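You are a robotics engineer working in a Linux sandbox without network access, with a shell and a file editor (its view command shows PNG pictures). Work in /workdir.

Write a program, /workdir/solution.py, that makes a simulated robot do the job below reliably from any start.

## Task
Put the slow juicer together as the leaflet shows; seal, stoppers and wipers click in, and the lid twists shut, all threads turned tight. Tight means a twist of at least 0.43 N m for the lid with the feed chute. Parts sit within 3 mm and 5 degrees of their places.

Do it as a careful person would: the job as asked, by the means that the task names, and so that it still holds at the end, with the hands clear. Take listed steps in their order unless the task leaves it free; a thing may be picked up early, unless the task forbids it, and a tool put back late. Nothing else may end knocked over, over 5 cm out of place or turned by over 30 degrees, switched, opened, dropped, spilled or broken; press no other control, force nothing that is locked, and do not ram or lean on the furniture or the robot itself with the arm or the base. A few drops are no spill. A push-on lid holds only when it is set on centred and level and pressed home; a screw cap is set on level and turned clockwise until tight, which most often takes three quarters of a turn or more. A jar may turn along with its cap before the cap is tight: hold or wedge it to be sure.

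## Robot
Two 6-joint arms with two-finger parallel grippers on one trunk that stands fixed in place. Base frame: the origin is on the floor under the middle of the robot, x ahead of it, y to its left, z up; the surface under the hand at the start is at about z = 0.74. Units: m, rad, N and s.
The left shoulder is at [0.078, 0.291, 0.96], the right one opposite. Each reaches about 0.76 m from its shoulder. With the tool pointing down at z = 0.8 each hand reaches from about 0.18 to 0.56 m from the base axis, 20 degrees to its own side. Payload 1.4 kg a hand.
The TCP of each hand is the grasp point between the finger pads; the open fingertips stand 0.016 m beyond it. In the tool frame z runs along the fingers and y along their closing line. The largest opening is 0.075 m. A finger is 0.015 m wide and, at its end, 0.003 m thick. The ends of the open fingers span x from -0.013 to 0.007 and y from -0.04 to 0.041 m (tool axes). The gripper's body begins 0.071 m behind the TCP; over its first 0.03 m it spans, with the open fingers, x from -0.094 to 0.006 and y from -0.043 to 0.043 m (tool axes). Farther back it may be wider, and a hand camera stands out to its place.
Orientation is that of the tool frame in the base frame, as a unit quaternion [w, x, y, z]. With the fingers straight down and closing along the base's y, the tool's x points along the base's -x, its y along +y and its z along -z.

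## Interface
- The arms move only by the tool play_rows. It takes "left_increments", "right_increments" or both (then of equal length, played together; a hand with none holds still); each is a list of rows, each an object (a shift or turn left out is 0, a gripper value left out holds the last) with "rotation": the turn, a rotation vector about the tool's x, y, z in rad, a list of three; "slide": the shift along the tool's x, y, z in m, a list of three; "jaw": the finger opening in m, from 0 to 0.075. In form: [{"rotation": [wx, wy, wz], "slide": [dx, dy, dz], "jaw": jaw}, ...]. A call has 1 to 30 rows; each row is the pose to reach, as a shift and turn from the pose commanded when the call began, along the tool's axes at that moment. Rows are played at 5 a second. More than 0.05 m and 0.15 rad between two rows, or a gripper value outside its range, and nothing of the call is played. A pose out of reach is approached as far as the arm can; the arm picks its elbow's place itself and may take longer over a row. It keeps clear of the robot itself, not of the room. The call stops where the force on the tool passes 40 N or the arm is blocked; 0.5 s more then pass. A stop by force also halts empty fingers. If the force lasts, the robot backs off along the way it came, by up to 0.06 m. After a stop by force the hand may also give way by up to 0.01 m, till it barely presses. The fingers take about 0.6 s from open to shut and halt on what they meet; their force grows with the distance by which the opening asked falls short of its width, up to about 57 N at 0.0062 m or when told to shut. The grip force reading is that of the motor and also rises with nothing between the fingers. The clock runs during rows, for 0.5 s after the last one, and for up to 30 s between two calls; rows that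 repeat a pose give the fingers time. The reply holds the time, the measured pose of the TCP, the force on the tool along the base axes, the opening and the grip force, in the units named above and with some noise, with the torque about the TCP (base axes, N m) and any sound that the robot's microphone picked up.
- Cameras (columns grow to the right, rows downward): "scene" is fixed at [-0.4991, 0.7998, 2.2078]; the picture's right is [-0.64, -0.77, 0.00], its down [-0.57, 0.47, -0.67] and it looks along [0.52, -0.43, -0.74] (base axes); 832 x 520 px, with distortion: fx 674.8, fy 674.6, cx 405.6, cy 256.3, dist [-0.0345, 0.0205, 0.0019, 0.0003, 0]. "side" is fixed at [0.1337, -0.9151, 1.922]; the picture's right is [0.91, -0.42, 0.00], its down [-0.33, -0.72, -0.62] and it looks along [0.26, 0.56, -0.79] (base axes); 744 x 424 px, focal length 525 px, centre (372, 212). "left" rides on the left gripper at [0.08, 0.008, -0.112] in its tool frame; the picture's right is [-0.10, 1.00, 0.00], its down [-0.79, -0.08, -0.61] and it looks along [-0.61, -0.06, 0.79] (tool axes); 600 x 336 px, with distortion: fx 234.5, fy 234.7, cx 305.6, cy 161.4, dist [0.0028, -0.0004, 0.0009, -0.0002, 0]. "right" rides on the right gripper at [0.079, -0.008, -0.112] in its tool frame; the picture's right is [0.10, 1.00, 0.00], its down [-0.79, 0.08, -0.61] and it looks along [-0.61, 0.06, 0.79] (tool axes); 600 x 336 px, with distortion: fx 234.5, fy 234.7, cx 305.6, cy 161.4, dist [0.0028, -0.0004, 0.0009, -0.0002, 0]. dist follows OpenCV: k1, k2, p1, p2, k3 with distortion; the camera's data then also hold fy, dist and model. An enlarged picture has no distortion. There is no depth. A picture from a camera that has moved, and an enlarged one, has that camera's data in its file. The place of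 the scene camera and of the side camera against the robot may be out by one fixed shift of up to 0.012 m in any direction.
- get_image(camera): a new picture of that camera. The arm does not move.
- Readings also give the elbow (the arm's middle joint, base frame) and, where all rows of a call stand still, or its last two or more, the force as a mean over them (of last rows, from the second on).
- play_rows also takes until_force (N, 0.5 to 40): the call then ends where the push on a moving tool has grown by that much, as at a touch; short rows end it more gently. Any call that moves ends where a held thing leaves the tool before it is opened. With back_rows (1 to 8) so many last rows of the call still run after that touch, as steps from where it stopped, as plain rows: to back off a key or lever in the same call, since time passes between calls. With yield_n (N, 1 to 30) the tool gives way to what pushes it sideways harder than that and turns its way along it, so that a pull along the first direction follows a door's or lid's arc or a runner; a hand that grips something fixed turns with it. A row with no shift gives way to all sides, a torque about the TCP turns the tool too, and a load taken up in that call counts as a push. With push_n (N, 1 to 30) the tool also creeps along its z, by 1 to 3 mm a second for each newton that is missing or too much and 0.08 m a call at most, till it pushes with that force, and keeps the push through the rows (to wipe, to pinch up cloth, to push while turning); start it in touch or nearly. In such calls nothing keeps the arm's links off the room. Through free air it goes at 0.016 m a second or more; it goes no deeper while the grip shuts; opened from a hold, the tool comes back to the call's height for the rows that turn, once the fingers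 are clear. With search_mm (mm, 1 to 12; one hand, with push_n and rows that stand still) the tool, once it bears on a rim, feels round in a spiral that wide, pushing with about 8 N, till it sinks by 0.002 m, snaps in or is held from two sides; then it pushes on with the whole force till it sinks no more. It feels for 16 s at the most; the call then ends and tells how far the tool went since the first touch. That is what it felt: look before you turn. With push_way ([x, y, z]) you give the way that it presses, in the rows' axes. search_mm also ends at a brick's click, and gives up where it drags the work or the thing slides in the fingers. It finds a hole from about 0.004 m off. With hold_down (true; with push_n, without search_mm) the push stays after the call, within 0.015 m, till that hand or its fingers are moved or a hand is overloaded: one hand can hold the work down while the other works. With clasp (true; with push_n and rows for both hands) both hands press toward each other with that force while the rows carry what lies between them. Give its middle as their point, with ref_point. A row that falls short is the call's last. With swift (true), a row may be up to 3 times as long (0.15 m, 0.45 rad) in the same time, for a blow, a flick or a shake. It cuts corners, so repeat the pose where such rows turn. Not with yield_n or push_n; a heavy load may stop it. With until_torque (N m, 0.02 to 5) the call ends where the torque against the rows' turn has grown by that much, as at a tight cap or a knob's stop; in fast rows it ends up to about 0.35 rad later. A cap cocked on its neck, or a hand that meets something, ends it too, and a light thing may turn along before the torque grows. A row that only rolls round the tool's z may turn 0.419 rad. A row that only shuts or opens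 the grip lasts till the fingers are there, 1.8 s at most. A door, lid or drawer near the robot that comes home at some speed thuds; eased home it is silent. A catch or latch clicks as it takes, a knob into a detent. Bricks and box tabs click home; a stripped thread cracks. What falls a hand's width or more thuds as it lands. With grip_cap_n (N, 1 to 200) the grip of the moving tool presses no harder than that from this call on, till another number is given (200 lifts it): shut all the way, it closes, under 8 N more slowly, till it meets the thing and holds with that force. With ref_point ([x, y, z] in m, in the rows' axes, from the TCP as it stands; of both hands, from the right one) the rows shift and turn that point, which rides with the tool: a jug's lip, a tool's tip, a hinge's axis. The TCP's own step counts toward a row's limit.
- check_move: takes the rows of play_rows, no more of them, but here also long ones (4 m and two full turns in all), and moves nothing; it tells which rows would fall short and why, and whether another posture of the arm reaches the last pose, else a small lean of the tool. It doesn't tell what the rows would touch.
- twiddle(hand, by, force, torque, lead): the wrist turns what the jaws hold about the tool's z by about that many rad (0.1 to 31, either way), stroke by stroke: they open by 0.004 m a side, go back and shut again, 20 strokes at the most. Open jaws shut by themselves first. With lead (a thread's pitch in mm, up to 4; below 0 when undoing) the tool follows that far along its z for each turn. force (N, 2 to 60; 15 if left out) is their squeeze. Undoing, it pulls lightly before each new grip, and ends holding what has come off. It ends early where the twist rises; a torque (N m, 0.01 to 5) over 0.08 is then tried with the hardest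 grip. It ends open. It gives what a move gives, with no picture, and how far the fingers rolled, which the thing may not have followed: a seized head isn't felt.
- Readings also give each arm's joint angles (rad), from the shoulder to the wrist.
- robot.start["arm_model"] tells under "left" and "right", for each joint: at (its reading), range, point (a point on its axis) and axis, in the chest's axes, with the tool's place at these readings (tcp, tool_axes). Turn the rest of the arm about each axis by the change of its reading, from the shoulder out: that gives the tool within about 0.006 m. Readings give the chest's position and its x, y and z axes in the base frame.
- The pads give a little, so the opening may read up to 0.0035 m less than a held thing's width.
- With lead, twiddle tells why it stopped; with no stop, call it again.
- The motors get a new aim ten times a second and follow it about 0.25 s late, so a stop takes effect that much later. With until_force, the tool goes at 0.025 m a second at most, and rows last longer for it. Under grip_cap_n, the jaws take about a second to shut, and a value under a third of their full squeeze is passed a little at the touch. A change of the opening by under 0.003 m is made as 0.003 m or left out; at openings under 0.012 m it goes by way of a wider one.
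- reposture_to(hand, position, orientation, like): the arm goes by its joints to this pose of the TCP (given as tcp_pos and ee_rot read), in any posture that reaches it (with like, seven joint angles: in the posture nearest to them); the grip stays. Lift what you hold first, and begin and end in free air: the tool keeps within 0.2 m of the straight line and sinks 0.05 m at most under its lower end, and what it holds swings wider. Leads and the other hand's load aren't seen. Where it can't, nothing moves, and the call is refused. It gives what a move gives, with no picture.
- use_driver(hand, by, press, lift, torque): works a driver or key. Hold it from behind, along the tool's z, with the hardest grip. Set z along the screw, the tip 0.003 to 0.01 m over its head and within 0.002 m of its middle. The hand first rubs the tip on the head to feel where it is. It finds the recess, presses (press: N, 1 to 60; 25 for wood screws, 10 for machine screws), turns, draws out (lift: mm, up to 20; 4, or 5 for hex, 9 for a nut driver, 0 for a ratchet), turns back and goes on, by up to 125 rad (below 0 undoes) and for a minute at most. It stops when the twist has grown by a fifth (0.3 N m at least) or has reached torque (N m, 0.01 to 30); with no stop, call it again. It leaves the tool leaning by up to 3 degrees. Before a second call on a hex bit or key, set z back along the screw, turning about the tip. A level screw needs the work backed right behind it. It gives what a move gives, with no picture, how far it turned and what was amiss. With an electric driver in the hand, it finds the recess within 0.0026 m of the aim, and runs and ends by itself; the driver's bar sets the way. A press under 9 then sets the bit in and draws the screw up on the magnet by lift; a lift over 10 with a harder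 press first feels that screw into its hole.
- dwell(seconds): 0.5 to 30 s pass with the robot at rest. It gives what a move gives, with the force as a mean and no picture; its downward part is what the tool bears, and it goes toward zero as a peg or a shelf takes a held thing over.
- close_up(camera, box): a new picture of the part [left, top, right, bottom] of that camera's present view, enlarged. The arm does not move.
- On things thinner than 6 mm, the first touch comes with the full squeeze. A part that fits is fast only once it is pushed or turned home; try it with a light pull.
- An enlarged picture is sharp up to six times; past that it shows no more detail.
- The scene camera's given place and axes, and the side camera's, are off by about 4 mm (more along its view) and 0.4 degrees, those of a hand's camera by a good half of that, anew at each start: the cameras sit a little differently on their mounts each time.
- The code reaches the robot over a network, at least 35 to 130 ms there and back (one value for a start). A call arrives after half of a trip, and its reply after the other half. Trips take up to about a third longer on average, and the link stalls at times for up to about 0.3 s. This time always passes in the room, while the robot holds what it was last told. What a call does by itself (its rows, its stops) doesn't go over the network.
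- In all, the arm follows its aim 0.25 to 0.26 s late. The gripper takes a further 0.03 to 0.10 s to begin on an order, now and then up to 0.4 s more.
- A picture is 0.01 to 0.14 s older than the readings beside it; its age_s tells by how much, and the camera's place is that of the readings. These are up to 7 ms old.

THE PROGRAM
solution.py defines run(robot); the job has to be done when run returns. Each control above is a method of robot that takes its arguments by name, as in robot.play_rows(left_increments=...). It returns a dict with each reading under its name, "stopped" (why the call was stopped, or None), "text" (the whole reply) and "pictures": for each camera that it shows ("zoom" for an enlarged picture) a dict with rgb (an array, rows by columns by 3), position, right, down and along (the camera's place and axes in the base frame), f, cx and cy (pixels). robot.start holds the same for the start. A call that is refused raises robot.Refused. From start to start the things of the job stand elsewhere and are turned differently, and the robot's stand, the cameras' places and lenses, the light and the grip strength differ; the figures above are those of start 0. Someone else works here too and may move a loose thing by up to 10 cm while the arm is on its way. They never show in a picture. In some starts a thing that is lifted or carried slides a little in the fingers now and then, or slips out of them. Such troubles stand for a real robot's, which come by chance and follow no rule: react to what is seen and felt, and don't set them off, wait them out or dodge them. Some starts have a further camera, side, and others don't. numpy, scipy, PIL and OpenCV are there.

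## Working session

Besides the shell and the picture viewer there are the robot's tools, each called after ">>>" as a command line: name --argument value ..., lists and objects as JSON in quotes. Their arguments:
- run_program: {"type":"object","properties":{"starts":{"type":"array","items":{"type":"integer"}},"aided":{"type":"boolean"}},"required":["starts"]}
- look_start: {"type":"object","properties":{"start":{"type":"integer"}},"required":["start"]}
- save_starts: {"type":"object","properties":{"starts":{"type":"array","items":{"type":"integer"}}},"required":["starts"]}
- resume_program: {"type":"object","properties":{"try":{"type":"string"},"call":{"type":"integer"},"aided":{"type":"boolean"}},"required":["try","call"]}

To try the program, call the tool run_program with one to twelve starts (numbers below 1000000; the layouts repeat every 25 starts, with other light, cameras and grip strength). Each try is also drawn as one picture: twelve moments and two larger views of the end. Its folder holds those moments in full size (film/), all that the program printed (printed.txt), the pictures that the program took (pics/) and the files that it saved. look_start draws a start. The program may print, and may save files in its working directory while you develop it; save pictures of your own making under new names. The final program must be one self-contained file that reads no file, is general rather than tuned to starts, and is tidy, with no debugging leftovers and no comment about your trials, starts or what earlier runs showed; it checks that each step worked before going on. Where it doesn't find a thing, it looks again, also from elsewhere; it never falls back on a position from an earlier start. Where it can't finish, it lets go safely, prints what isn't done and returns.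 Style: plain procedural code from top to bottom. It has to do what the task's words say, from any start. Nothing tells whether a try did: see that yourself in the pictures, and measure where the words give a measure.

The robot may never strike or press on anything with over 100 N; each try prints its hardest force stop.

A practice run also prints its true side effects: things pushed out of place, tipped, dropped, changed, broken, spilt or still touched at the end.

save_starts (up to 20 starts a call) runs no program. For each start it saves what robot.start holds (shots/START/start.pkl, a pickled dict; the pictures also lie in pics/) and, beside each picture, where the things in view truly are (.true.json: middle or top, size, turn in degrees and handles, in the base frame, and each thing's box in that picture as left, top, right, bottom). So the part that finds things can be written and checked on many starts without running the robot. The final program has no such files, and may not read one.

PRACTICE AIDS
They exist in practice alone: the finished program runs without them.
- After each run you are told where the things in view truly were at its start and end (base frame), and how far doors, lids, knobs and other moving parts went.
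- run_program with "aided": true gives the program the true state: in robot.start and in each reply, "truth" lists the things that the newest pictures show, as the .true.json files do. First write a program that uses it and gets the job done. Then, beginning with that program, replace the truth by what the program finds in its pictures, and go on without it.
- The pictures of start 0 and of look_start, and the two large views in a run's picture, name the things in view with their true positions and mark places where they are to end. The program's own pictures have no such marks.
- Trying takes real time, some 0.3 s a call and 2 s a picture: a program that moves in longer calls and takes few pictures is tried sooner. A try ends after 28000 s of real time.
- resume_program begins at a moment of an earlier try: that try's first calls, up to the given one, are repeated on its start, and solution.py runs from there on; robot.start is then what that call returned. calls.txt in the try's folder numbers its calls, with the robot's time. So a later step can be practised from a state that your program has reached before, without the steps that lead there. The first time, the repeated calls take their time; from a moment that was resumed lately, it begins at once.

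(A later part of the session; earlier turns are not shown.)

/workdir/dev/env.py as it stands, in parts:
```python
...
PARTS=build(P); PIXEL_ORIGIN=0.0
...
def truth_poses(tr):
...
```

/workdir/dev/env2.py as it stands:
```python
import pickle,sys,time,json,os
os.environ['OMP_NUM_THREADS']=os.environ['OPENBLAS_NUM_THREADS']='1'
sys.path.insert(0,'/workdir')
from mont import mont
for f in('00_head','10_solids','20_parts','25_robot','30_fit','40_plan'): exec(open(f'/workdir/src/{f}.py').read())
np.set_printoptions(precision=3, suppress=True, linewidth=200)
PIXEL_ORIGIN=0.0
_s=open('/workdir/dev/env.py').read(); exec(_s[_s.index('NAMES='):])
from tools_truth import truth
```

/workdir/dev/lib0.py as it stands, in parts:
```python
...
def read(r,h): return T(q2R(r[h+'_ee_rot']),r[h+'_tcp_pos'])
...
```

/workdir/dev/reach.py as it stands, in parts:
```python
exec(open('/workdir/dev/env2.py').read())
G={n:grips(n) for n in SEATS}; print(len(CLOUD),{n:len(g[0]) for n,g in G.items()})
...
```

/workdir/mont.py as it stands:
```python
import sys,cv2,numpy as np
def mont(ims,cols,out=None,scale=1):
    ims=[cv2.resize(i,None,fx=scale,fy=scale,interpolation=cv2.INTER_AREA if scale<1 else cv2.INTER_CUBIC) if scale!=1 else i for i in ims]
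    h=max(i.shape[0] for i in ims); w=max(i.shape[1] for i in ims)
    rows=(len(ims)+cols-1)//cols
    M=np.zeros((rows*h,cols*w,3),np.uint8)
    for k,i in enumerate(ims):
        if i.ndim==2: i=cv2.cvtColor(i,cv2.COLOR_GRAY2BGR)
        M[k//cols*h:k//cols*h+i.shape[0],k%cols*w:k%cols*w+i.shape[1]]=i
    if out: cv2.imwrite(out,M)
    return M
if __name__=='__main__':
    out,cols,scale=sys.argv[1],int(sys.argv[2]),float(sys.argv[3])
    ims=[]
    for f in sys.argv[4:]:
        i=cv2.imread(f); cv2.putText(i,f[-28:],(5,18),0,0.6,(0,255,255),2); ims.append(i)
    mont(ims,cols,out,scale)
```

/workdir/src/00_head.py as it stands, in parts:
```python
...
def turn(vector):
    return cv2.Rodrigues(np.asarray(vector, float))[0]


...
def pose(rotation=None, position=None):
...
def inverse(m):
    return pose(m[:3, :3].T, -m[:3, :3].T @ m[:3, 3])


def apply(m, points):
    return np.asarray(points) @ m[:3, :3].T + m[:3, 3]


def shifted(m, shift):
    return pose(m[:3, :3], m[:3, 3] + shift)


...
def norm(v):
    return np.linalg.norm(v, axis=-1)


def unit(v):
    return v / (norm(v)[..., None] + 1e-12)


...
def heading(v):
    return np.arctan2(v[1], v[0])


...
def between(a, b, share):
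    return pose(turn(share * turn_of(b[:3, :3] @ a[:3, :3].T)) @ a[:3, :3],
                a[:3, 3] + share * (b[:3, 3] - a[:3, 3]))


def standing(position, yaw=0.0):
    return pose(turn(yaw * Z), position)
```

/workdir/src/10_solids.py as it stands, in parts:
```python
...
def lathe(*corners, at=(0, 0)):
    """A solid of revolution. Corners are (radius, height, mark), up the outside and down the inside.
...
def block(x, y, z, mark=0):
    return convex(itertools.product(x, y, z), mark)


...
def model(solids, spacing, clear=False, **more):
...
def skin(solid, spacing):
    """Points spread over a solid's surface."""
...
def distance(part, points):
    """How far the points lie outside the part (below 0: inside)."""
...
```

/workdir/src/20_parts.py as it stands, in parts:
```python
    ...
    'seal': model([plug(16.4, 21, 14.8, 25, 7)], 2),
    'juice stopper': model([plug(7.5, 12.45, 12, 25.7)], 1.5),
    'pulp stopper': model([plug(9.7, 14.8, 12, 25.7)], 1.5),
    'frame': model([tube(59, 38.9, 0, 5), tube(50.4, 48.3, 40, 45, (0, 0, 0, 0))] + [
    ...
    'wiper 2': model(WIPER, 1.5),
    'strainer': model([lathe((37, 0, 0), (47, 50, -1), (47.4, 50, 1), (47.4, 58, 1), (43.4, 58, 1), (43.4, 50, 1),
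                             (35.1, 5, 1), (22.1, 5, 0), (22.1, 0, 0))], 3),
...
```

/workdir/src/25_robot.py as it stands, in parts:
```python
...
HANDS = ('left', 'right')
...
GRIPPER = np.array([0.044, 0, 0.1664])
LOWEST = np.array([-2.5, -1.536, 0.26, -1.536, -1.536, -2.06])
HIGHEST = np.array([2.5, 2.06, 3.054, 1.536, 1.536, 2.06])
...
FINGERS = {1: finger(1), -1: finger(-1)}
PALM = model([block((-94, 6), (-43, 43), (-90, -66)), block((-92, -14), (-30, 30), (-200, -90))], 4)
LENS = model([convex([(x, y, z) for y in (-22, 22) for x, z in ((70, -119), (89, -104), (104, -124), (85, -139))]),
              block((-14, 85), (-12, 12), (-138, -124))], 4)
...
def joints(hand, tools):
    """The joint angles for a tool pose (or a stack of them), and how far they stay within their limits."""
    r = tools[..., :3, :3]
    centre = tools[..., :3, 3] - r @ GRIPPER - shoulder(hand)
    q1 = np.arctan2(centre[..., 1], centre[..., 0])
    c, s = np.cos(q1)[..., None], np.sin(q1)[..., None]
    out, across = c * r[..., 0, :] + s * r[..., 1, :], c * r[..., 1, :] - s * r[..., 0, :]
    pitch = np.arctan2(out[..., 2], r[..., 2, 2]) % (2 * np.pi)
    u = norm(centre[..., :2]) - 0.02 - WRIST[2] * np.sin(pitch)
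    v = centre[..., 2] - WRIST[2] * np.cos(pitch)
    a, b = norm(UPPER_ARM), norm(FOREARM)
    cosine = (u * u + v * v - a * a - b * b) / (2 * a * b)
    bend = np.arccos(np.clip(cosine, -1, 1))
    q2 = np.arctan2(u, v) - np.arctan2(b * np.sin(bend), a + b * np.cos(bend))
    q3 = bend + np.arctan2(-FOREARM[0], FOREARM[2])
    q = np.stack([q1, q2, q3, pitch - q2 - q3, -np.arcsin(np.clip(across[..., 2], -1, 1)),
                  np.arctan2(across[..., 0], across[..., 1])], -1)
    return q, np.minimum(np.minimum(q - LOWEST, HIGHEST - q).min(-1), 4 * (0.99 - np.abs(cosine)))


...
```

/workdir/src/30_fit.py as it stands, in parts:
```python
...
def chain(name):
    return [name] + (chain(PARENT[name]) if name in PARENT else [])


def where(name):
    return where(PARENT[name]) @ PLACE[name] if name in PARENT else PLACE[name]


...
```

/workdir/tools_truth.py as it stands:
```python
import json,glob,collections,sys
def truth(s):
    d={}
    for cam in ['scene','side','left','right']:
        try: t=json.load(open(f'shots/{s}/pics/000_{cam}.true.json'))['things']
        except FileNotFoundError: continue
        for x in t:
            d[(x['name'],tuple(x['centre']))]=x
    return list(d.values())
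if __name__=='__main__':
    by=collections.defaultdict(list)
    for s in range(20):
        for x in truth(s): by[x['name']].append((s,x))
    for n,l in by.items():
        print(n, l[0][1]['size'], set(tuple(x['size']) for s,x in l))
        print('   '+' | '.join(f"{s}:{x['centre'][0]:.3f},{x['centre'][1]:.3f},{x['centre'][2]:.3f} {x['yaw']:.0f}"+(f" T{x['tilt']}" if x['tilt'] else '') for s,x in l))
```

View /workdir/start0/pics/000_scene.png

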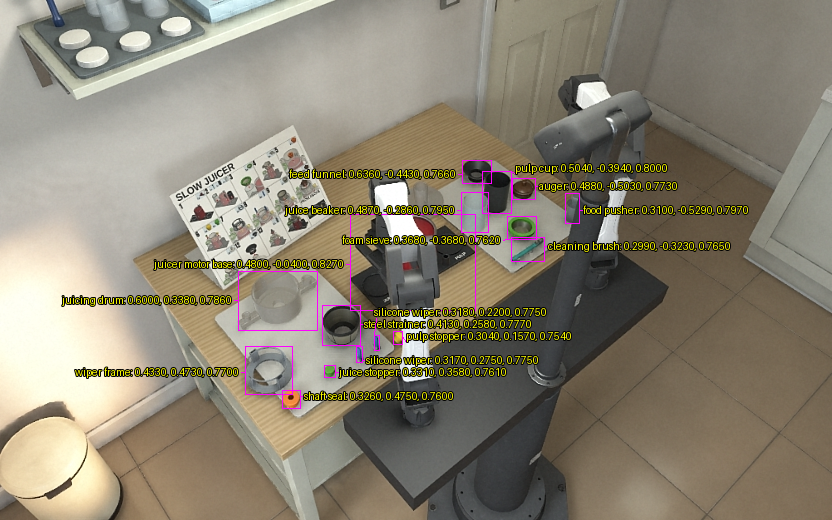

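View /workdir/v/leaf.png

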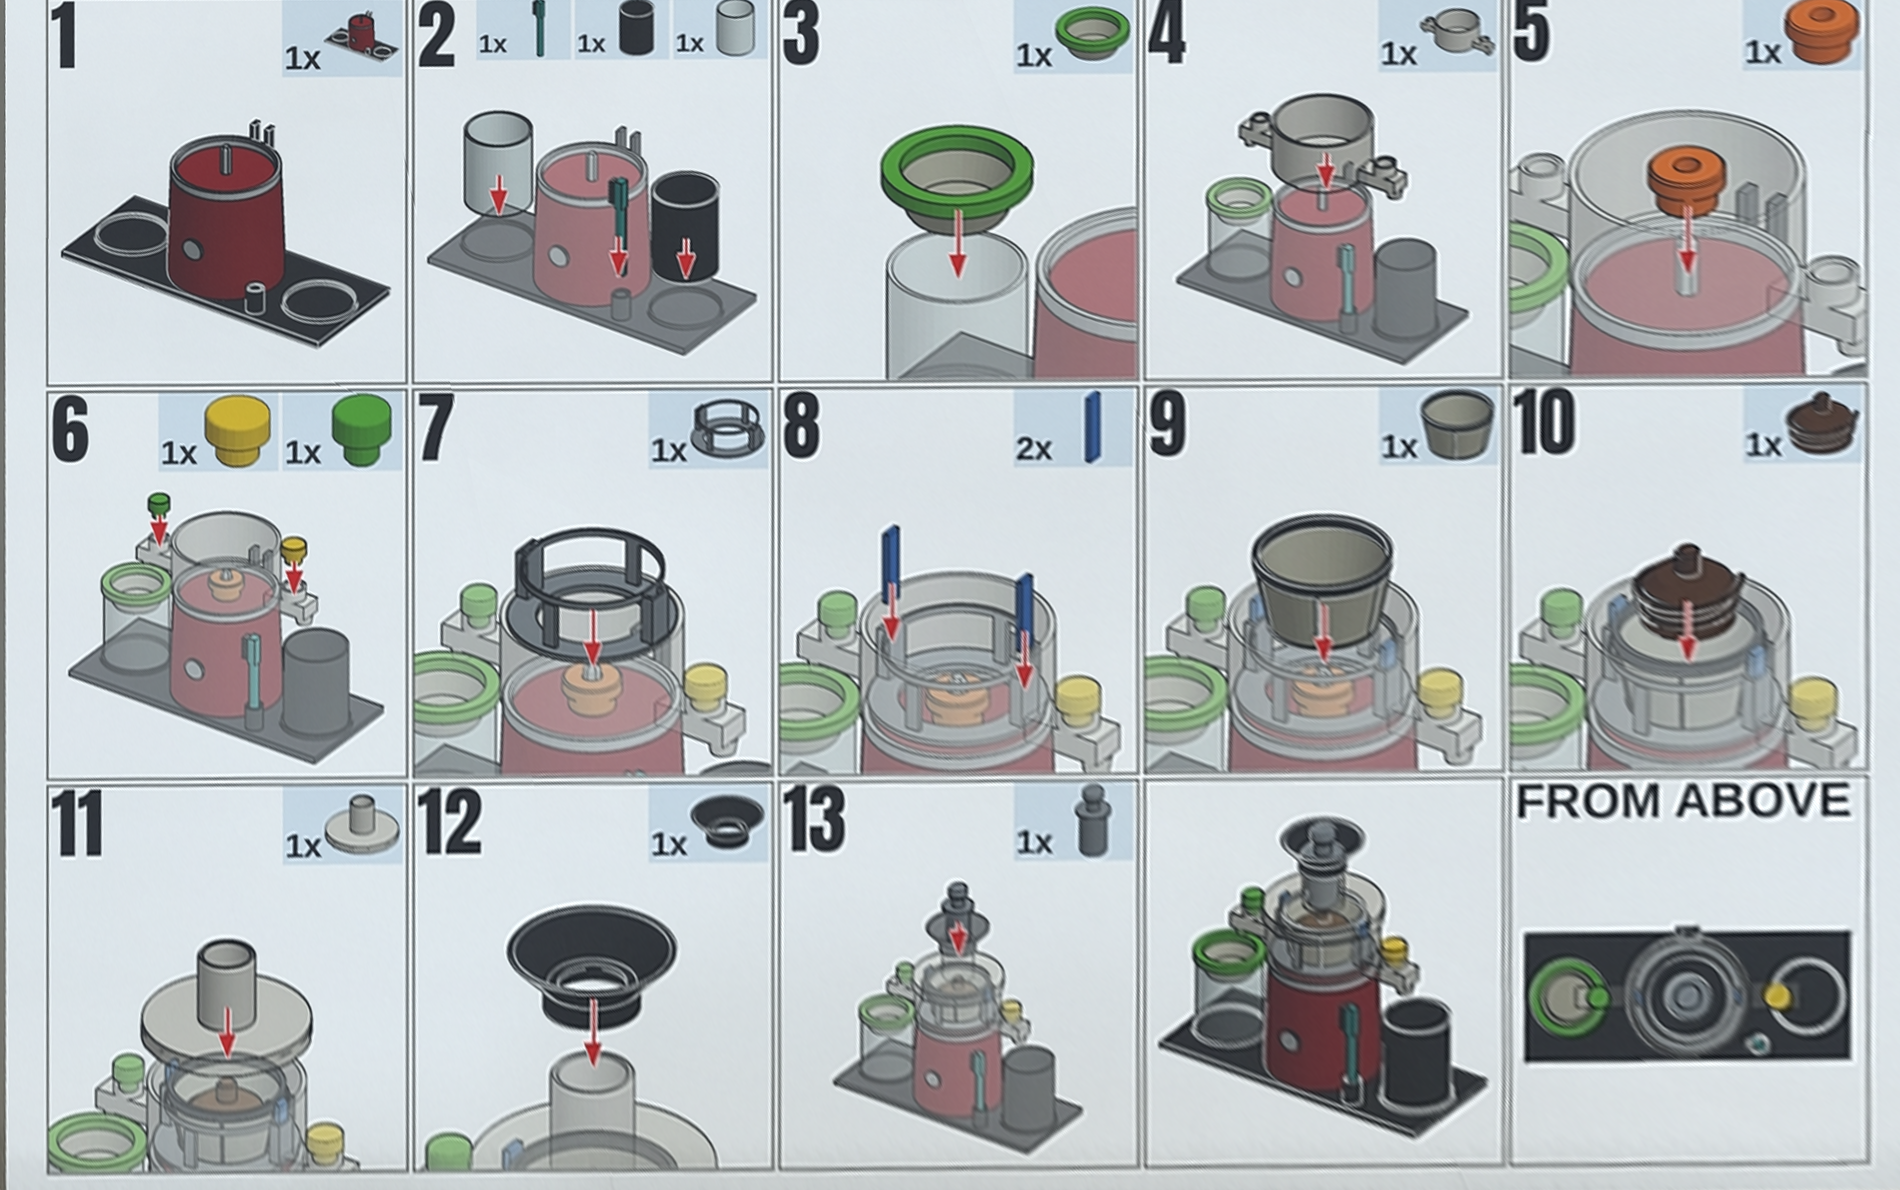

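```bash
cd /workdir && cat > dev/top.py <<'EOF'
exec(open('/workdir/dev/env2.py').read())
ims=[]
for s in range(20):
    tr=truth(s); P=truth_poses(tr); im=np.full((400,560,3),255,np.uint8)
    px=lambda p:(int(280-p[1]*400),int(390-p[0]*400))
    cv2.rectangle(im,px((0.155,.425)),px((0,-.425)),(90,90,90),-1)
    for y in(.3,-.3): cv2.circle(im,px((.06,y)),20,(0,0,0),-1)
    for n,m in P.items():
        pts=apply(m,PARTS[n]['skin']); hull=cv2.convexHull(np.array([px(p) for p in pts]))
        t=[x for x in tr if norm(np.array(x['centre'])-apply(m,PARTS[n]['middle']))<0.012]
        cv2.polylines(im,[hull],True,(0,0,255) if t and t[0]['tilt'] else (200,100,0),1); cv2.putText(im,n[:3],(px(m[:3,3])[0]-12,px(m[:3,3])[1]+4),0,0.45,(0,0,0),1)
    b=P['base']; cv2.circle(im,px(apply(b,[.076,-.052,0])),4,(0,150,0),-1); cv2.circle(im,px(apply(b,[0,.07,0])),4,(0,0,0),-1); cv2.circle(im,px(apply(P['drum'],[0,.07,0])),4,(0,0,0),-1)
    w=(P['wiper 1'][:3,3]+P['wiper 2'][:3,3])/2; cv2.line(im,px((w[0]-.08,.7)),px((w[0]-.08,-.7)),(0,0,0),1)
    cv2.putText(im,f'{s}',(5,25),0,0.9,(0,0,0),2); cv2.rectangle(im,(0,0),(559,399),(0,0,0),1); ims.append(im)
    print(s,'base',b[:2,3],round(heading(b[:3,0])/DEG),'wip',w[:2],'drum',P['drum'][:2,3],round(heading(P['drum'][:3,0])/DEG),'frame',round(heading(P['frame'][:3,0])/DEG),'brush',P['brush'][:2,3] if 'brush' in P else None, round(heading(P['brush'][:3,2])/DEG))
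mont(ims,4,'v/top.png',0.9)
EOF
python dev/top.py
```

```text
0 base [ 0.477 -0.04 ] -92 wip [0.318 0.247] drum [0.595 0.338] -89 frame -174 brush [ 0.3   -0.261] -91
1 base [0.464 0.016] -22 wip [0.257 0.282] drum [0.587 0.386] 74 frame -90 brush [ 0.254 -0.225] -89
2 base [ 0.513 -0.077] 1 wip [0.241 0.22 ] drum [0.522 0.302] -91 frame -91 brush [ 0.278 -0.31 ] -93
3 base [0.481 0.017] 173 wip [0.255 0.295] drum [0.584 0.338] -87 frame 99 brush [ 0.253 -0.22 ] -90
4 base [ 0.382 -0.105] 4 wip [0.26  0.202] drum [0.537 0.295] -89 frame -89 brush [ 0.251 -0.328] -84
5 base [0.584 0.029] -20 wip [0.407 0.282] drum [0.72  0.406] 105 frame -90 brush [ 0.408 -0.199] -94
6 base [ 0.566 -0.037] 9 wip [0.355 0.225] drum [0.688 0.296] -92 frame -28 brush [ 0.358 -0.282] -83
7 base [0.492 0.042] 179 wip [0.259 0.282] drum [0.578 0.347] -72 frame 97 brush [ 0.254 -0.219] -90
8 base [0.435 0.011] -180 wip [0.257 0.282] drum [0.609 0.255] -96 frame -90 brush [ 0.254 -0.216] -92
9 base [ 0.54  -0.056] 28 wip [0.311 0.204] drum [0.592 0.283] -91 frame -2 brush [ 0.299 -0.28 ] -86
10 base [0.479 0.078] 8 wip [0.266 0.301] drum [0.551 0.366] -94 frame 1 brush [ 0.279 -0.213] -98
11 base [ 0.555 -0.078] 165 wip [0.365 0.172] drum [0.662 0.252] -99 frame -87 brush [ 0.327 -0.312] -87
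12 base [0.451 0.022] -28 wip [0.3   0.288] drum [0.58  0.374] -90 frame -90 brush [ 0.31  -0.206] -92
13 base [ 0.434 -0.032] 6 wip [0.271 0.248] drum [0.554 0.32 ] -93 frame -93 brush [ 0.255 -0.242] -92
14 base [0.602 0.034] -2 wip [0.421 0.239] drum [0.702 0.319] -91 frame 106 brush [ 0.386 -0.222] -89
15 base [0.428 0.008] -95 wip [0.257 0.282] drum [0.591 0.411] -105 frame -90 brush [ 0.259 -0.243] -87
16 base [ 0.543 -0.052] 160 wip [0.364 0.253] drum [0.678 0.345] 78 frame -88 brush [ 0.354 -0.265] -90
17 base [ 0.504 -0.004] 5 wip [0.307 0.232] drum [0.655 0.324] 92 frame 4 brush [ 0.29  -0.315] -85
18 base [0.529 0.025] -164 wip [0.372 0.288] drum [0.685 0.364] -72 frame -93 brush [ 0.354 -0.169] -94
19 base [0.59  0.046] -40 wip [0.372 0.339] drum [0.635 0.466] -81 frame -81 brush [ 0.354 -0.17 ] -90
```

View /workdir/v/top.png

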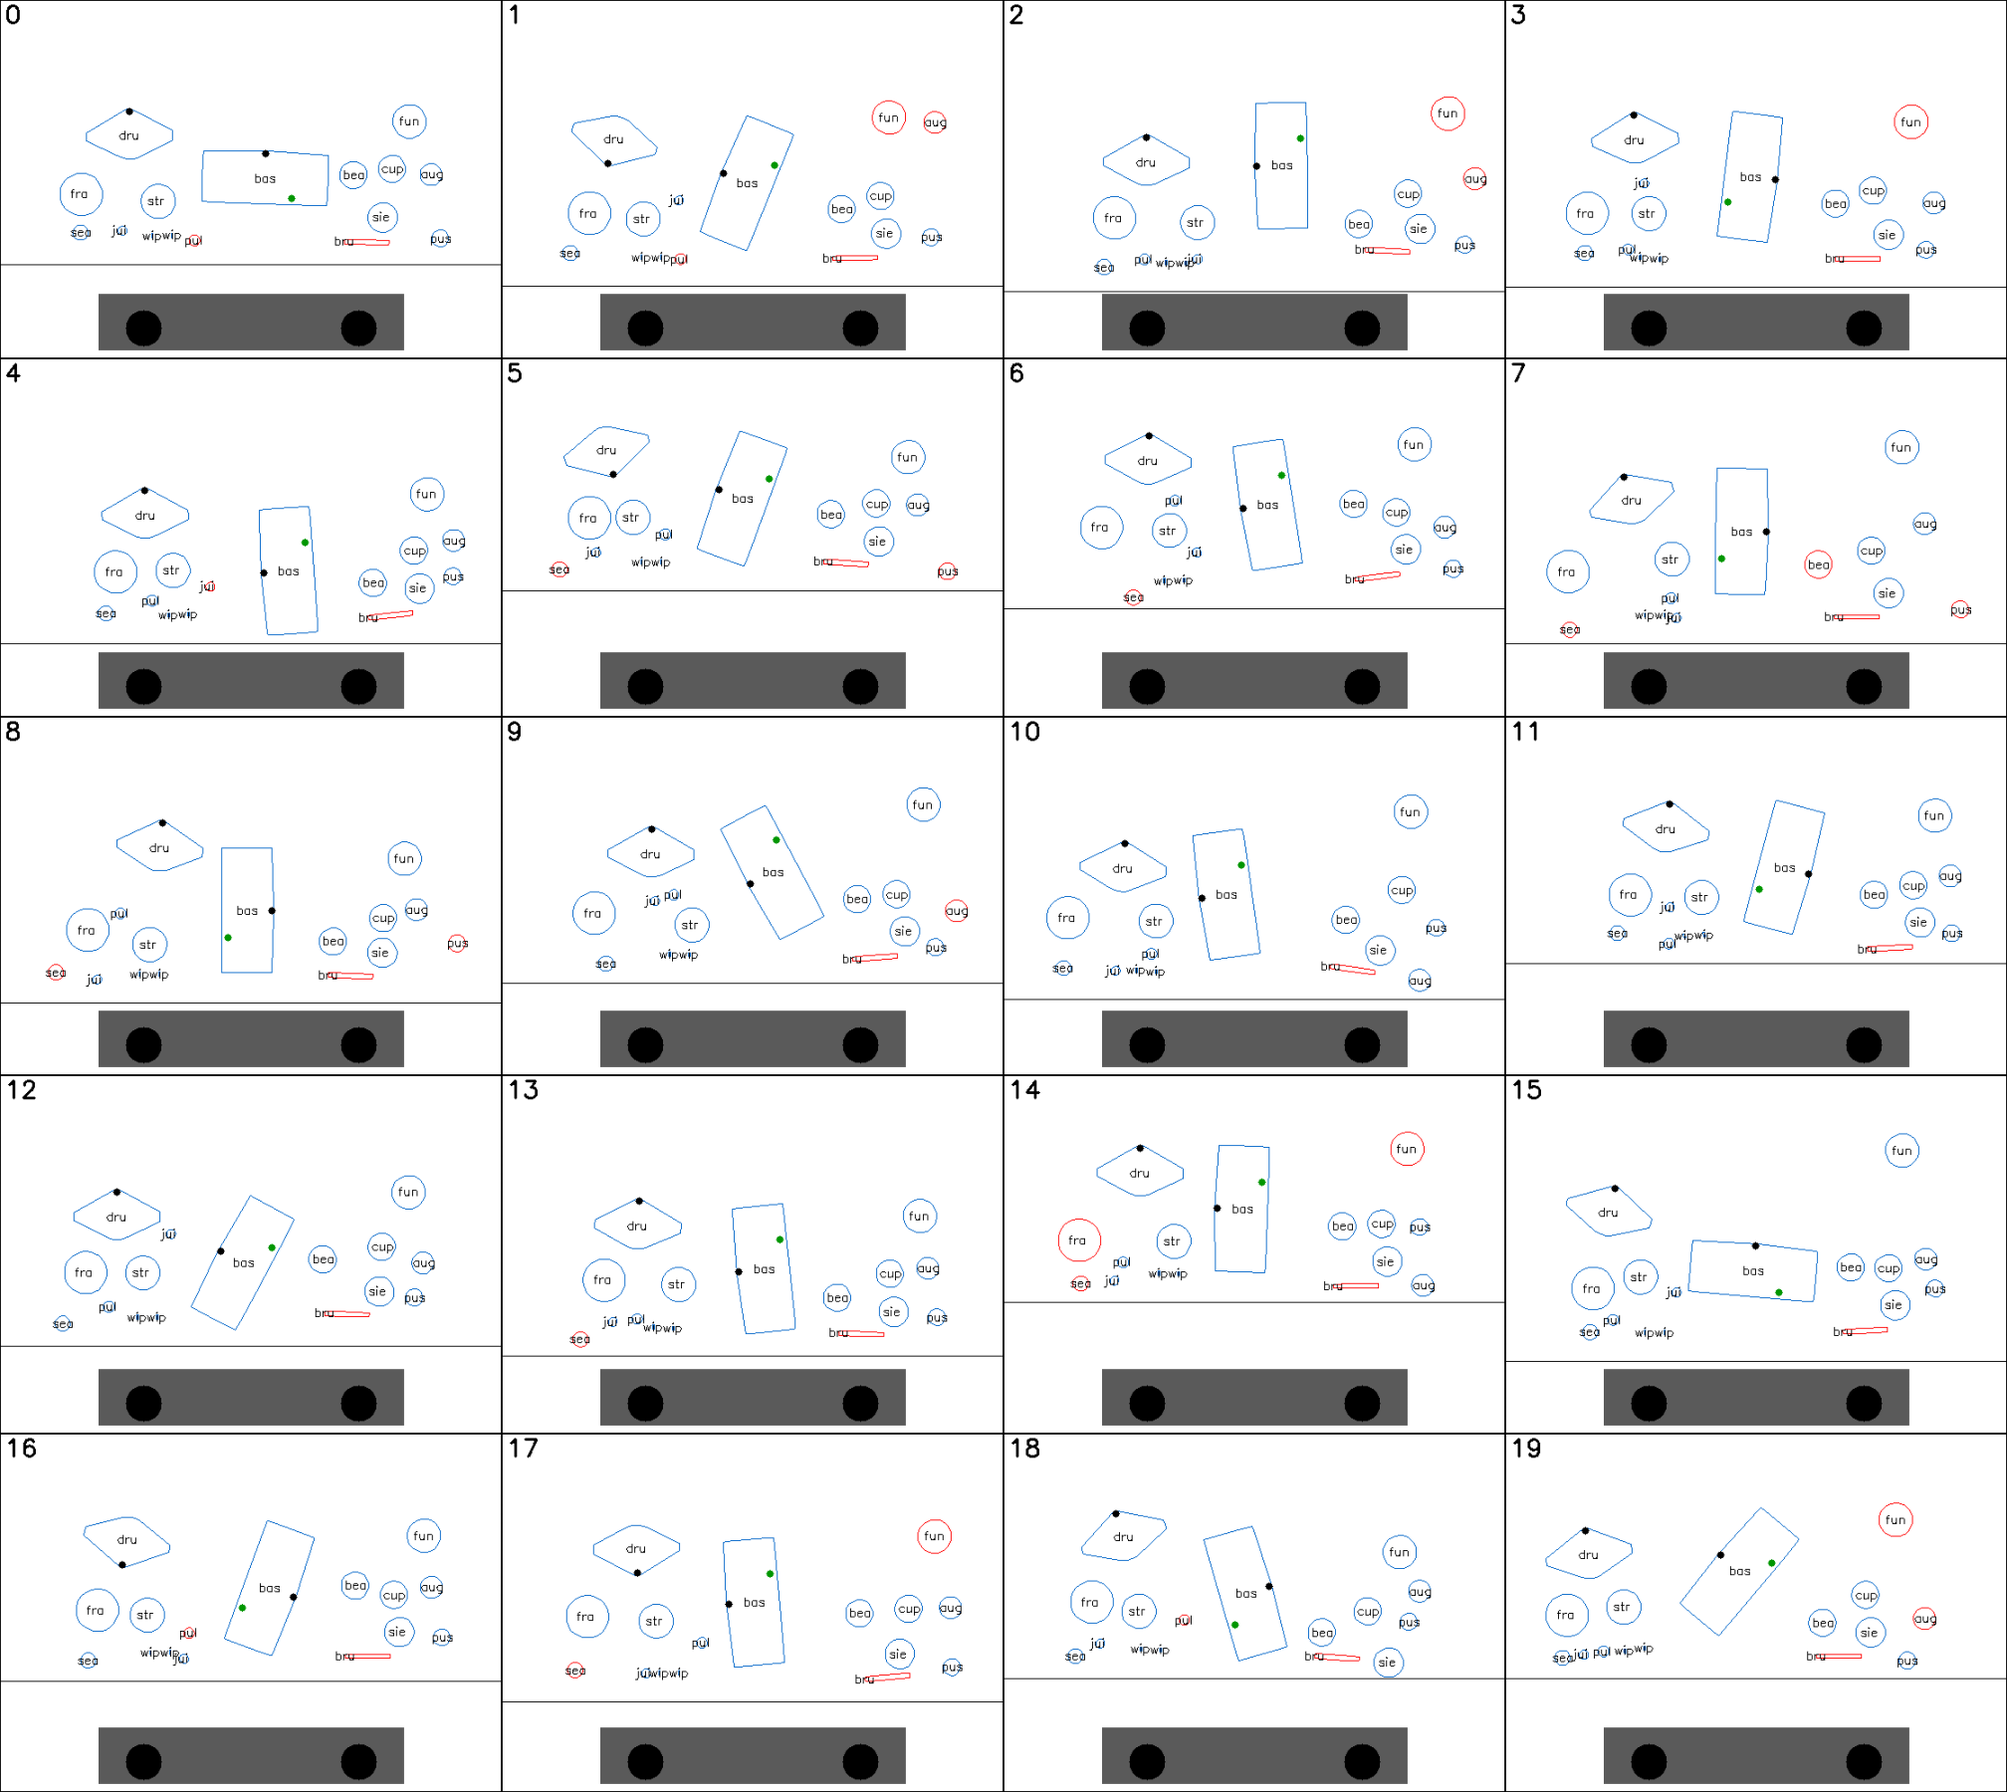

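```bash
cd /workdir && python - <<'EOF'
s=open('src/25_robot.py').read()
s=s.replace("LOWEST = np.array([-2.5, -1.536, 0.26,","LOWEST = np.array([-2.5, -1.536, 0.55,")
s=s.replace("    return q, np.minimum(np.minimum(q - LOWEST, HIGHEST - q).min(-1), 4 * (0.99 - np.abs(cosine)))","    return q, np.minimum(q - LOWEST, HIGHEST - q).min(-1)")
open('src/25_robot.py','w').write(s)
EOF
cat > src/40_plan.py <<'EOF'

# ---------------------------------------------------------------- room to move, and ways to hold a part

# name -> what it goes on, its place there, and how far above that its way in begins (mm)
SEATS = {
    'brush': ('base', (76, -52, 10), 30), 'cup': ('base', (128, 0, 9.8), 4), 'beaker': ('base', (-128, 0, 9.8), 4),
    'sieve': ('beaker', (0, 0, 74.7), 20), 'drum': ('base', (0, 0, 141), 34), 'seal': ('drum', (0, 0, 0.2), 76),
    'juice stopper': ('drum', (-94.5, 0, 33), 12), 'pulp stopper': ('drum', (94.5, 0, 33), 12),
    'frame': ('drum', (0, 0, 15), 61), 'wiper 1': ('frame', (53.2, 0, 5), 56), 'wiper 2': ('frame', (-53.2, 0, 5), 56),
    'strainer': ('drum', (0, 0, 15), 61), 'auger': ('drum', (0, 0, 25), 51), 'lid': ('drum', (0, 0, 64), 12),
    'funnel': ('lid', (0, 0, 63), 12), 'pusher': ('funnel', (0, 0, -46.8), 83),
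}
HEADINGS = np.arange(0, 360, 10)
# name -> faces to pinch: radius and height of their top edge, thickness, slope, depths of grip, headings
PINCHES = {
    'brush': [(0, 112, 11.2, 0, (12,), (90, 270))],
    'cup': [(36.6, 104.7, 2.5, 0, (20,), HEADINGS)],
    'beaker': [(36.6, 94.6, 2.5, 0, (20,), HEADINGS)],
    'sieve': [(36, 28.8, 10, 0, (9,), HEADINGS)],
    'drum': [(62, 76, 4, 0, (22,), HEADINGS)],
    'seal': [(0, 25, 42, 0, (8.5,), HEADINGS)],
    'juice stopper': [(0, 25.7, 25, 0, (12,), HEADINGS)],
    'pulp stopper': [(0, 25.7, 29.6, 0, (12,), HEADINGS)],
    'frame': [(49.4, 45, 2.5, 0, (9,), [a for a in HEADINGS if 40 <= a % 180 <= 140])],
    'wiper 1': [(0, 54, 4.4, 0, (14,), (0, 180)), (0, 54, 11.6, 0, (14,), (90, 270))],
    'strainer': [(45.4, 58, 4, 0, (9,), HEADINGS)],
    'auger': [(0, 50, 15.6, 0, (14,), HEADINGS)],
    'lid': [(0, 75, 44.8, 0, (35,), HEADINGS)],
    'funnel': [(44.7, 36, 2.7, 41, (17,), HEADINGS)],
    'pusher': [(0, 98, 27.8, 0, (14,), HEADINGS)],
    'base': [(59.8, 151.1, 4.4, 0, (8.5,), HEADINGS)],
}
PINCHES['wiper 2'] = PINCHES['wiper 1']
SYMMETRY = {'drum': 360, 'frame': 180, 'wiper 1': 180, 'wiper 2': 180}   # all others go in at any heading
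LET_GO = {'frame': 14, 'wiper 1': 16, 'wiper 2': 16, 'strainer': 3}      # may be let go this far above the seat (mm)
TRUNK = model([block((-80, 155), (-425, 425), (700, 865))]
              + [lathe((0, 860, 0), (radius, 860, 0), (radius, top, 0), (0, top, 0), at=at)
                 for radius, top, at in ((45, 2200, (-40, 0)), (52, 1000, (60, 300)), (52, 1000, (60, -300)))], 50)
FAR = 0.02


def thin_out(points, spacing):
    return points[np.unique((points / spacing).round(), axis=0, return_index=True)[1]]


def hand_cloud():
    """Points on the hand: place, the share of the opening that moves them, and the room that they want."""
    rows = []
    for side, part in FINGERS.items():
        points = np.vstack([skin(s, 2.5 * MM) for s in part['solids']])
        for chosen, spacing, room in ((points[:, 2] > -0.015, 4, 0), (points[:, 2] <= -0.015, 10, 2)):
            rows += [(*p, side / 2, room * MM) for p in thin_out(points[chosen], spacing * MM)]
    rows += [(*p, 0, 7 * MM) for part in (PALM, LENS) for p in thin_out(part['skin'], 0.022)]
    return np.array(rows)


CLOUD = hand_cloud()


def make_grips(name):
    """The ways to hold a part, by kind and heading: tool poses in its frame, and each kind's thickness and tilt."""
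    tip = np.array([(x, 0, z) for z in np.arange(-40, 14.1, 1.5) for x in np.arange(6.2, -18.7 + 0.93 * z, -1.5)]) * MM
    around = np.array([standing(None, angle * DEG) for angle in HEADINGS])
    found = []
    for radius, top, width, slope, depths, headings in PINCHES[name]:
        for depth, tilt, flip in itertools.product(depths, np.arange(-60, 81, 5) * DEG, (0, np.pi) if radius else (0,)):
            leaning = turn(-tilt * Y) @ np.diag([-1.0, 1, -1])
            face = tip @ leaning.T
            low = face[:, 2].min() + depth * MM
            tool = pose(leaning, [-face[face[:, 2] < low, 0].mean(), 0, -low])
            wall = pose(turn(slope * DEG * Y), [radius * MM, 0, top * MM]) @ standing(None, np.pi / 2 + flip)
            found.append((around @ wall @ tool, np.isin(HEADINGS, headings), width * MM, tilt))
    return dict(zip(('tool', 'valid', 'width', 'tilt'), map(np.array, zip(*found))))


GRIPS = {name: make_grips(name) for name in PINCHES}


def gap_to(part, m, points, room):
    """The least gap between points that want some room and a part at pose m, up to FAR."""
    p = apply(inverse(m), points)
    near = (np.abs(p - part['box'][0]) < part['box'][1] + FAR).all(1)
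    return min(FAR, (distance(part, p[near]) - room[near]).min()) if near.any() else FAR


def obstacles(skip=()):
    return [(PARTS[name], where(name)) for name in PLACE
            if name in PARTS and name not in skip and chain(name)[-1] not in HANDS]


def clearance(tools, opening, things, load=None):
    """The least gap between the hand (with its load) at these poses and the things, the mats and the trunk."""
    points, room = CLOUD[:, :3] + np.outer(CLOUD[:, 3] * opening, Y), CLOUD[:, 4]
    if load is not None:
        points, room = np.vstack([points, load]), np.r_[room, np.zeros(len(load))]
    points = (points @ tools[:, :3, :3].transpose(0, 2, 1) + tools[:, None, :3, 3]).reshape(-1, 3)
    room = np.tile(room, len(tools))
    centre, half = (points.max(0) + points.min(0)) / 2, np.ptp(points, axis=0) / 2
    gap = min((points[:, 2] - room).min() - MAT + 2 * MM, gap_to(TRUNK, np.eye(4), points, room + 5 * MM))
    for part, m in things:
        if gap > -0.01 and (np.abs(apply(m, part['middle']) - centre) < half + part['radius'] + FAR).all():
            gap = min(gap, gap_to(part, m, points, room))
    return gap


def way_out(tools):
    """The direction in which open fingers leave a part: as nearly upward as their faces allow."""
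    across = tools[..., :3, 1]
    return unit(Z - across * across[..., 2:])


def along(tools, direction, lengths):
    out = np.repeat(tools[..., None, :, :], len(lengths), -3)
    out[..., :3, 3] += np.asarray(direction)[..., None, :] * np.array(lengths)[:, None]
    return out


def effort(hand, ways):
    """How awkward each row of tool poses is for the arm; infinite where one is out of reach."""
    q, margin = joints(hand, ways)
    margin = margin.min(-1)
    return np.where(margin > 0.09, 0.06 / np.maximum(margin, 0.09) + 0.25 * (q[..., 4] ** 2).max(-1), np.inf)


def station(hand, name, m, rise, spare):
    """The cost of each grip on a part at pose m, which the hand must be able to lift by rise."""
    grips = GRIPS[name]
    tools = m @ grips['tool']
    ways = np.concatenate([along(tools, way_out(tools), [0, 0.035]), along(tools, Z, [rise])], -3)
    level = np.abs(tools[..., 2, 1]) < 0.75
    cost = np.where(grips['valid'] & level, effort(hand, ways), np.inf)
    return {'ways': ways, 'cost': cost, 'checked': np.isinf(cost), 'opening': grips['width'] + 2 * spare}


def check_room(place, kind, k, things):
    """Add what the lack of room costs to one grip of a station; tells whether that was still to do."""
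    if place['checked'][kind, k]:
        return False
    way = place['ways'][kind, k]
    gap = clearance(np.array([way[0], between(way[0], way[1], 0.5), way[1]]), place['opening'][kind], things)
    place['cost'][kind, k] += 2 * MM / gap - 2 * MM / FAR if gap > 0.7 * MM else np.inf
    place['checked'][kind, k] = True
    return True


def best_pair(name, start, end, symmetry, limit=np.inf):
    """The best grip that serves at both stations: its cost, its kind and its two headings."""
    things = obstacles([name])
    alike = np.where((HEADINGS[:, None] - HEADINGS) % symmetry == 0, 0, np.inf)
    lean = 0.8 * GRIPS[name]['tilt'][:, None, None] ** 2
    cost = start['cost'][:, :, None] + end['cost'][:, None, :] + alike + lean
    while True:
        kind, i, j = np.unravel_index(np.argmin(cost), cost.shape)
        if not cost[kind, i, j] < limit:
            return None
        if not (check_room(end, kind, j, things) or check_room(start, kind, i, things)):
            return cost[kind, i, j], kind, i, j
        cost[kind] = start['cost'][kind, :, None] + end['cost'][kind] + alike + lean[kind]


def seat_of(name):
    parent, at, _ = SEATS[name]
    return where(parent) @ pose(None, np.array(at) * MM)


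def seat_station(hand, name):
    high = LET_GO.get(name, 0) * MM
    return station(hand, name, shifted(seat_of(name), high * Z), (SEATS[name][2] + 10) * MM - high, 2 * MM)
EOF
cat > dev/reach.py <<'EOF'
exec(open('/workdir/dev/env2.py').read())
def study(s,mode):
    tr=truth(s); PLACE.clear(); PARENT.clear(); PLACE.update(truth_poses(tr)); out=[]
    for n,m in PLACE.items():
        if n not in('brush','base'): m[2,3]=max(m[2,3],MAT)
    PLACE['lid']=standing([PLACE['funnel'][0,3],PLACE['funnel'][1,3]+0.14,MAT])
    b=PLACE['base']; w=(PLACE['wiper 1'][:3,3]+PLACE['wiper 2'][:3,3])/2; edge=w[0]-0.08; yaw=heading(b[:3,0])
    if mode=='pull': PLACE['base']=standing([max(edge+0.16,0.37),0.02,TABLE],yaw if abs(abs(yaw)-1.57)<.3 else round(yaw/np.pi)*np.pi)
    if mode=='turn': PLACE['base']=standing([max(edge+0.09,0.30),b[1,3]+np.clip(0.02-b[1,3],-.015,.015),TABLE],-np.pi/2)
    if mode=='diag': PLACE['base']=standing([max(edge+0.15,0.34),b[1,3]+np.clip(0.02-b[1,3],-.025,.025),TABLE],-np.pi/4 if abs(yaw)<2 else -3*np.pi/4)
    t=time.time()
    for n in SEATS:
        h='left' if PLACE[n][1,3]>0 else 'right'
        A=station(h,n,PLACE[n],0.04,0.005); B=seat_station(h,n); r=best_pair(n,A,B,SYMMETRY.get(n,10))
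        if r is None:
            r2=best_pair(n,B,B,10); r3=best_pair(n,A,A,10)
            out.append('  '+('P' if r3 is None else '-')+('S' if r2 is None else '-')+'    ')
        else: out.append(f"{GRIPS[n]['tilt'][r[1]]/DEG:4.0f}/{r[0]:3.1f}")
        PLACE[n]=seat_of(n)
    b=PLACE['base']; print(f'{s:2d} {mode:5s} {b[0,3]:.2f} {b[1,3]:5.2f} {heading(b[:3,0])/DEG:5.0f}',''.join(out),f'{time.time()-t:.1f}s')
print(' '*26,''.join(f'{n[:7]:8s}' for n in SEATS))
for mode in sys.argv[1:]:
    for s in range(20): study(s,mode)
EOF
(python dev/reach.py turn > v/turn.txt &  python dev/reach.py pull > v/pull.txt; wait); cat v/turn.txt v/pull.txt
```

```text
                           brush   cup     beaker  sieve   drum    seal    juice s pulp st frame   wiper 1 wiper 2 straine auger   lid     funnel  pusher  
 0 turn  0.33 -0.02   -90   70/2.4  15/0.2  15/0.2  15/0.5  20/0.4  20/1.3  10/0.5  45/1.8  20/0.9  25/0.8  35/1.1  25/0.6  20/0.3  30/0.5   5/0.2  40/0.7 2.5s
 1 turn  0.30  0.02   -90   70/4.5  10/0.2  20/0.3  20/0.5  20/0.4  15/1.3  15/0.5 -15/1.0  20/0.9  20/0.7  30/1.1  20/0.6  40/0.6  35/0.5   5/0.2  40/0.7 2.6s
 2 turn  0.30 -0.06   -90   P-      10/0.2  10/0.2  10/0.4  20/0.3  20/1.4  25/0.8  30/0.9  20/1.0  30/0.9  35/1.1  25/0.6  25/0.4  40/0.6   5/0.2  40/0.7 2.5s
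 3 turn  0.30  0.02   -90   P-      10/0.2  20/0.3  20/0.5  20/0.3  15/1.3  15/0.5  20/0.6  20/0.9  20/0.7  30/1.2  20/0.6  20/0.3  30/0.5   5/0.2  40/0.8 2.1s
 4 turn  0.30 -0.09   -90   P-      10/0.2  10/0.2  10/0.4  20/0.4  20/1.4 -10/0.7  35/1.0  25/1.0  35/1.0  35/1.1  25/0.6  20/0.3  25/0.4   5/0.2  40/0.7 2.6s
 5 turn  0.42  0.02   -90   P-      20/0.3  35/0.5  30/0.7  --      20/1.3  20/0.5  30/0.8  25/1.0  35/1.2 -25/1.2  25/0.6  30/0.4  45/0.7   5/0.2  50/0.9 1.2s
 6 turn  0.37 -0.02   -90   P-      15/0.2  20/0.3  20/0.5  40/0.7  20/1.4  10/0.6  30/0.8  25/0.9  30/0.9  35/1.1  25/0.6  25/0.4  55/1.0   5/0.2  40/0.7 1.7s
 7 turn  0.30  0.03   -90   P-      10/0.2  20/0.3  20/0.5  20/0.3  15/1.3  -5/0.8 -15/1.0  20/1.0  20/0.8  30/1.1  20/0.6  25/0.3  55/1.0   0/0.2  40/0.7 3.3s
 8 turn  0.30  0.02   -90   70/3.3  10/0.2  15/0.3  20/0.5  20/0.4  15/1.3  10/0.5  20/0.6  20/0.9  20/0.7  30/1.1  20/0.6  20/0.3  25/0.4   5/0.2  40/0.7 2.1s
 9 turn  0.32 -0.04   -90   P-      10/0.2  15/0.2  15/0.4  20/0.4  20/1.4  15/0.5  25/0.7  25/0.9  30/0.8  35/1.0  25/0.6  20/0.3  55/1.0   5/0.2  40/0.7 2.0s
10 turn  0.30  0.06   -90   P-      15/0.2  25/0.4  25/0.6  15/0.3  15/1.3  10/0.5  15/0.8  20/0.9  15/0.9 -25/1.1  20/0.5  25/0.4  50/0.8  10/0.2  45/0.7 2.6s
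11 turn  0.38 -0.06   -90   P-      15/0.2  15/0.2  15/0.5  35/0.6  25/1.4  20/0.6  40/1.2  25/1.0  40/1.2  35/1.0  30/0.6  25/0.4  45/0.8   5/0.2  40/0.7 1.6s
12 turn  0.31  0.02   -90   P-      15/0.2  20/0.3  20/0.5  20/0.3  15/1.3  15/0.5  20/0.6  20/1.0  20/0.8  30/1.1  20/0.6  25/0.3  35/0.5   5/0.2  40/0.7 2.0s
13 turn  0.30 -0.02   -90   P-      10/0.2  15/0.2  15/0.5  20/0.3  15/1.3  10/0.5  20/0.7  20/1.0  25/0.8  35/1.1  20/0.6  20/0.3  25/0.4   5/0.2  40/0.7 2.2s
14 turn  0.43  0.02   -90   P-      20/0.3  35/0.5  35/0.8  40/0.7  25/1.3  15/0.5  35/1.0  25/1.0  40/1.3 -20/1.2  30/0.6  30/0.4  65/1.7   0/0.4  50/0.9 1.3s
15 turn  0.30  0.02   -90   P-      10/0.2  20/0.3  20/0.5  20/0.4  15/1.3  10/0.5  20/0.6  20/0.9  20/0.7  30/1.1  20/0.6  20/0.3  65/1.7   0/0.3  40/0.7 2.2s
16 turn  0.37 -0.04   -90   70/3.5  15/0.2  20/0.3  20/0.5  45/1.2  25/1.4  10/0.7  35/1.1  25/1.0  35/1.1  35/1.1  25/0.6  25/0.4  45/0.7   5/0.2  40/0.7 1.9s
17 turn  0.32  0.01   -90   P-      15/0.2  20/0.3  20/0.5 -20/0.7  15/1.3  10/0.5 -15/1.1  20/0.9  25/0.7  40/1.2  20/0.6  25/0.3  45/0.7   5/0.2  40/0.7 2.8s
18 turn  0.38  0.02   -90   P-      10/0.2  25/0.5  25/0.7  40/0.6  20/1.3  15/0.5 -15/1.5  25/1.0  30/1.1  35/1.2  25/0.6  25/0.4  35/0.5  10/0.2  45/0.8 2.7s
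19 turn  0.38  0.03   -90   P-      15/0.2  30/0.4  30/0.7  30/0.5  20/1.3  15/0.5  25/0.6  20/1.0  25/1.0 -25/1.2  25/0.6  25/0.4  55/1.0   0/0.2  45/0.9 1.6s
                           brush   cup     beaker  sieve   drum    seal    juice s pulp st frame   wiper 1 wiper 2 straine auger   lid     funnel  pusher  
 0 pull  0.40  0.02   -92   70/2.3  15/0.2  30/0.4  30/0.7  20/0.4  20/1.3  15/0.5  25/0.9  25/0.9  30/1.0 -15/1.1  25/0.6  25/0.4  35/0.5   5/0.2  45/0.9 1.4s
 1 pull  0.37  0.02     0   --      25/0.4  10/0.2   5/0.4  20/0.3  20/1.3  15/0.5  25/0.7  20/0.9  25/0.9  35/1.1  25/0.6  40/0.6  35/0.5   5/0.2  45/0.8 2.3s
 2 pull  0.37  0.02     0   P-      25/0.4  10/0.2  10/0.4  25/0.6  20/1.4  10/0.6  25/0.8  20/0.9  25/0.9  35/1.1  25/0.6  25/0.4  40/0.6  10/0.2  45/0.8 2.3s
 3 pull  0.37  0.02   180   P-      10/0.2  25/0.4  25/0.6  20/0.3  20/1.3  25/0.7  15/0.6  20/0.9  30/1.1  25/0.9  25/0.6  25/0.4  35/0.5  10/0.2  45/0.9 1.7s
 4 pull  0.37  0.02     0   P-      25/0.4  10/0.2  10/0.4  25/0.6  20/1.4  55/1.6  25/0.7  20/0.9  25/0.8  35/1.1  25/0.6  25/0.4  30/0.4   5/0.2  45/0.7 3.6s
 5 pull  0.49  0.02     0   PS      45/0.9  15/0.2  15/0.4  45/1.2  -S      20/0.5  --      30/1.1  45/1.7  35/1.1  35/0.7  40/0.6  45/0.8   5/0.2  55/1.1 1.9s
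 6 pull  0.44  0.02     0   P-      35/0.6  15/0.3  15/0.4  --      25/1.4  20/0.6  35/1.2  25/1.1  35/1.1  35/1.0  30/0.6  30/0.4  55/1.0   5/0.2  50/0.9 1.8s
 7 pull  0.37  0.02   180   P-      10/0.2  25/0.4  25/0.6  20/0.4  20/1.3  25/0.8  15/0.6  20/0.9  30/1.2  25/0.8  25/0.6  25/0.4  55/1.0  10/0.2  45/0.8 1.5s
 8 pull  0.37  0.02  -180   --      10/0.2  25/0.4  25/0.6  20/0.4  20/1.3  25/0.7  15/0.5  20/0.9  30/1.2  25/0.8  25/0.6  25/0.4  30/0.4  10/0.2  45/0.7 1.6s
 9 pull  0.39  0.02     0   P-      30/0.4  10/0.2  10/0.4  25/0.7  20/1.4  15/0.5  30/0.7  25/1.0  30/0.8  35/1.1  25/0.6  25/0.4  55/1.0   5/0.2  45/0.8 2.3s
10 pull  0.37  0.02     0   P-      25/0.4  10/0.2   5/0.4 -25/0.7  20/1.3  10/0.6  25/0.8  20/1.0  25/0.8  30/1.2  25/0.6  25/0.5  50/0.8  10/0.2  45/0.7 2.5s
11 pull  0.45  0.02   180   P-      15/0.2  40/0.6  40/0.9  35/0.6  25/1.4  40/1.0  20/0.6  25/1.0  35/1.0  40/1.1  30/0.6  35/0.5  45/0.8   5/0.2  50/1.0 1.1s
12 pull  0.38  0.02     0   P-      25/0.4  10/0.2  10/0.4 -25/0.7  20/1.3  15/0.5  25/0.7  25/0.9  25/0.9  35/1.1  25/0.6  25/0.4  35/0.5  10/0.2  45/0.8 2.3s
13 pull  0.37  0.02     0   P-      25/0.4  10/0.2   5/0.4  25/0.7  20/1.4  10/0.6  25/0.7  20/0.9  25/0.9  35/1.1  25/0.6  25/0.4  30/0.4  10/0.2  45/0.8 2.4s
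14 pull  0.50  0.02     0   PS      50/1.0  15/0.3  15/0.4  --      -S      20/0.6  -S      30/1.2  45/1.8  35/1.1  35/0.7  40/0.6  65/1.7  -5/0.4  60/1.1 1.9s
15 pull  0.37  0.02   -95   P-      10/0.2  25/0.4  25/0.7  20/0.4  20/1.4   0/0.8  20/0.7  20/1.0  25/1.0 -15/1.0  25/0.6  25/0.4  65/1.7   0/0.3  45/0.8 2.4s
16 pull  0.44  0.02   180   70/3.3  15/0.2  40/0.6  40/0.9  --      25/1.4  40/1.1  20/0.5  25/1.0  35/1.1  40/1.2  30/0.6  30/0.5  45/0.7   5/0.2  50/1.0 1.2s
17 pull  0.39  0.02     0   P-      30/0.4  10/0.2  10/0.4  30/0.5  20/1.3  10/0.6  35/1.2  25/1.0  30/0.9  35/1.1  25/0.6  25/0.4  45/0.7   5/0.2  45/0.8 2.7s
18 pull  0.45  0.02  -180   P-      15/0.2  40/0.7  40/1.0  40/0.7  25/1.4  40/1.1  20/0.5  25/1.0  35/1.1  40/1.3  30/0.6  35/0.5  35/0.6   5/0.2  55/1.0 1.1s
19 pull  0.45  0.02     0   PS      40/0.7  10/0.2  15/0.4  --      25/1.4  20/0.5  40/1.1  25/1.0  40/1.3  35/1.1  30/0.6  35/0.5  55/1.0   5/0.2  55/1.2 2.0s
```

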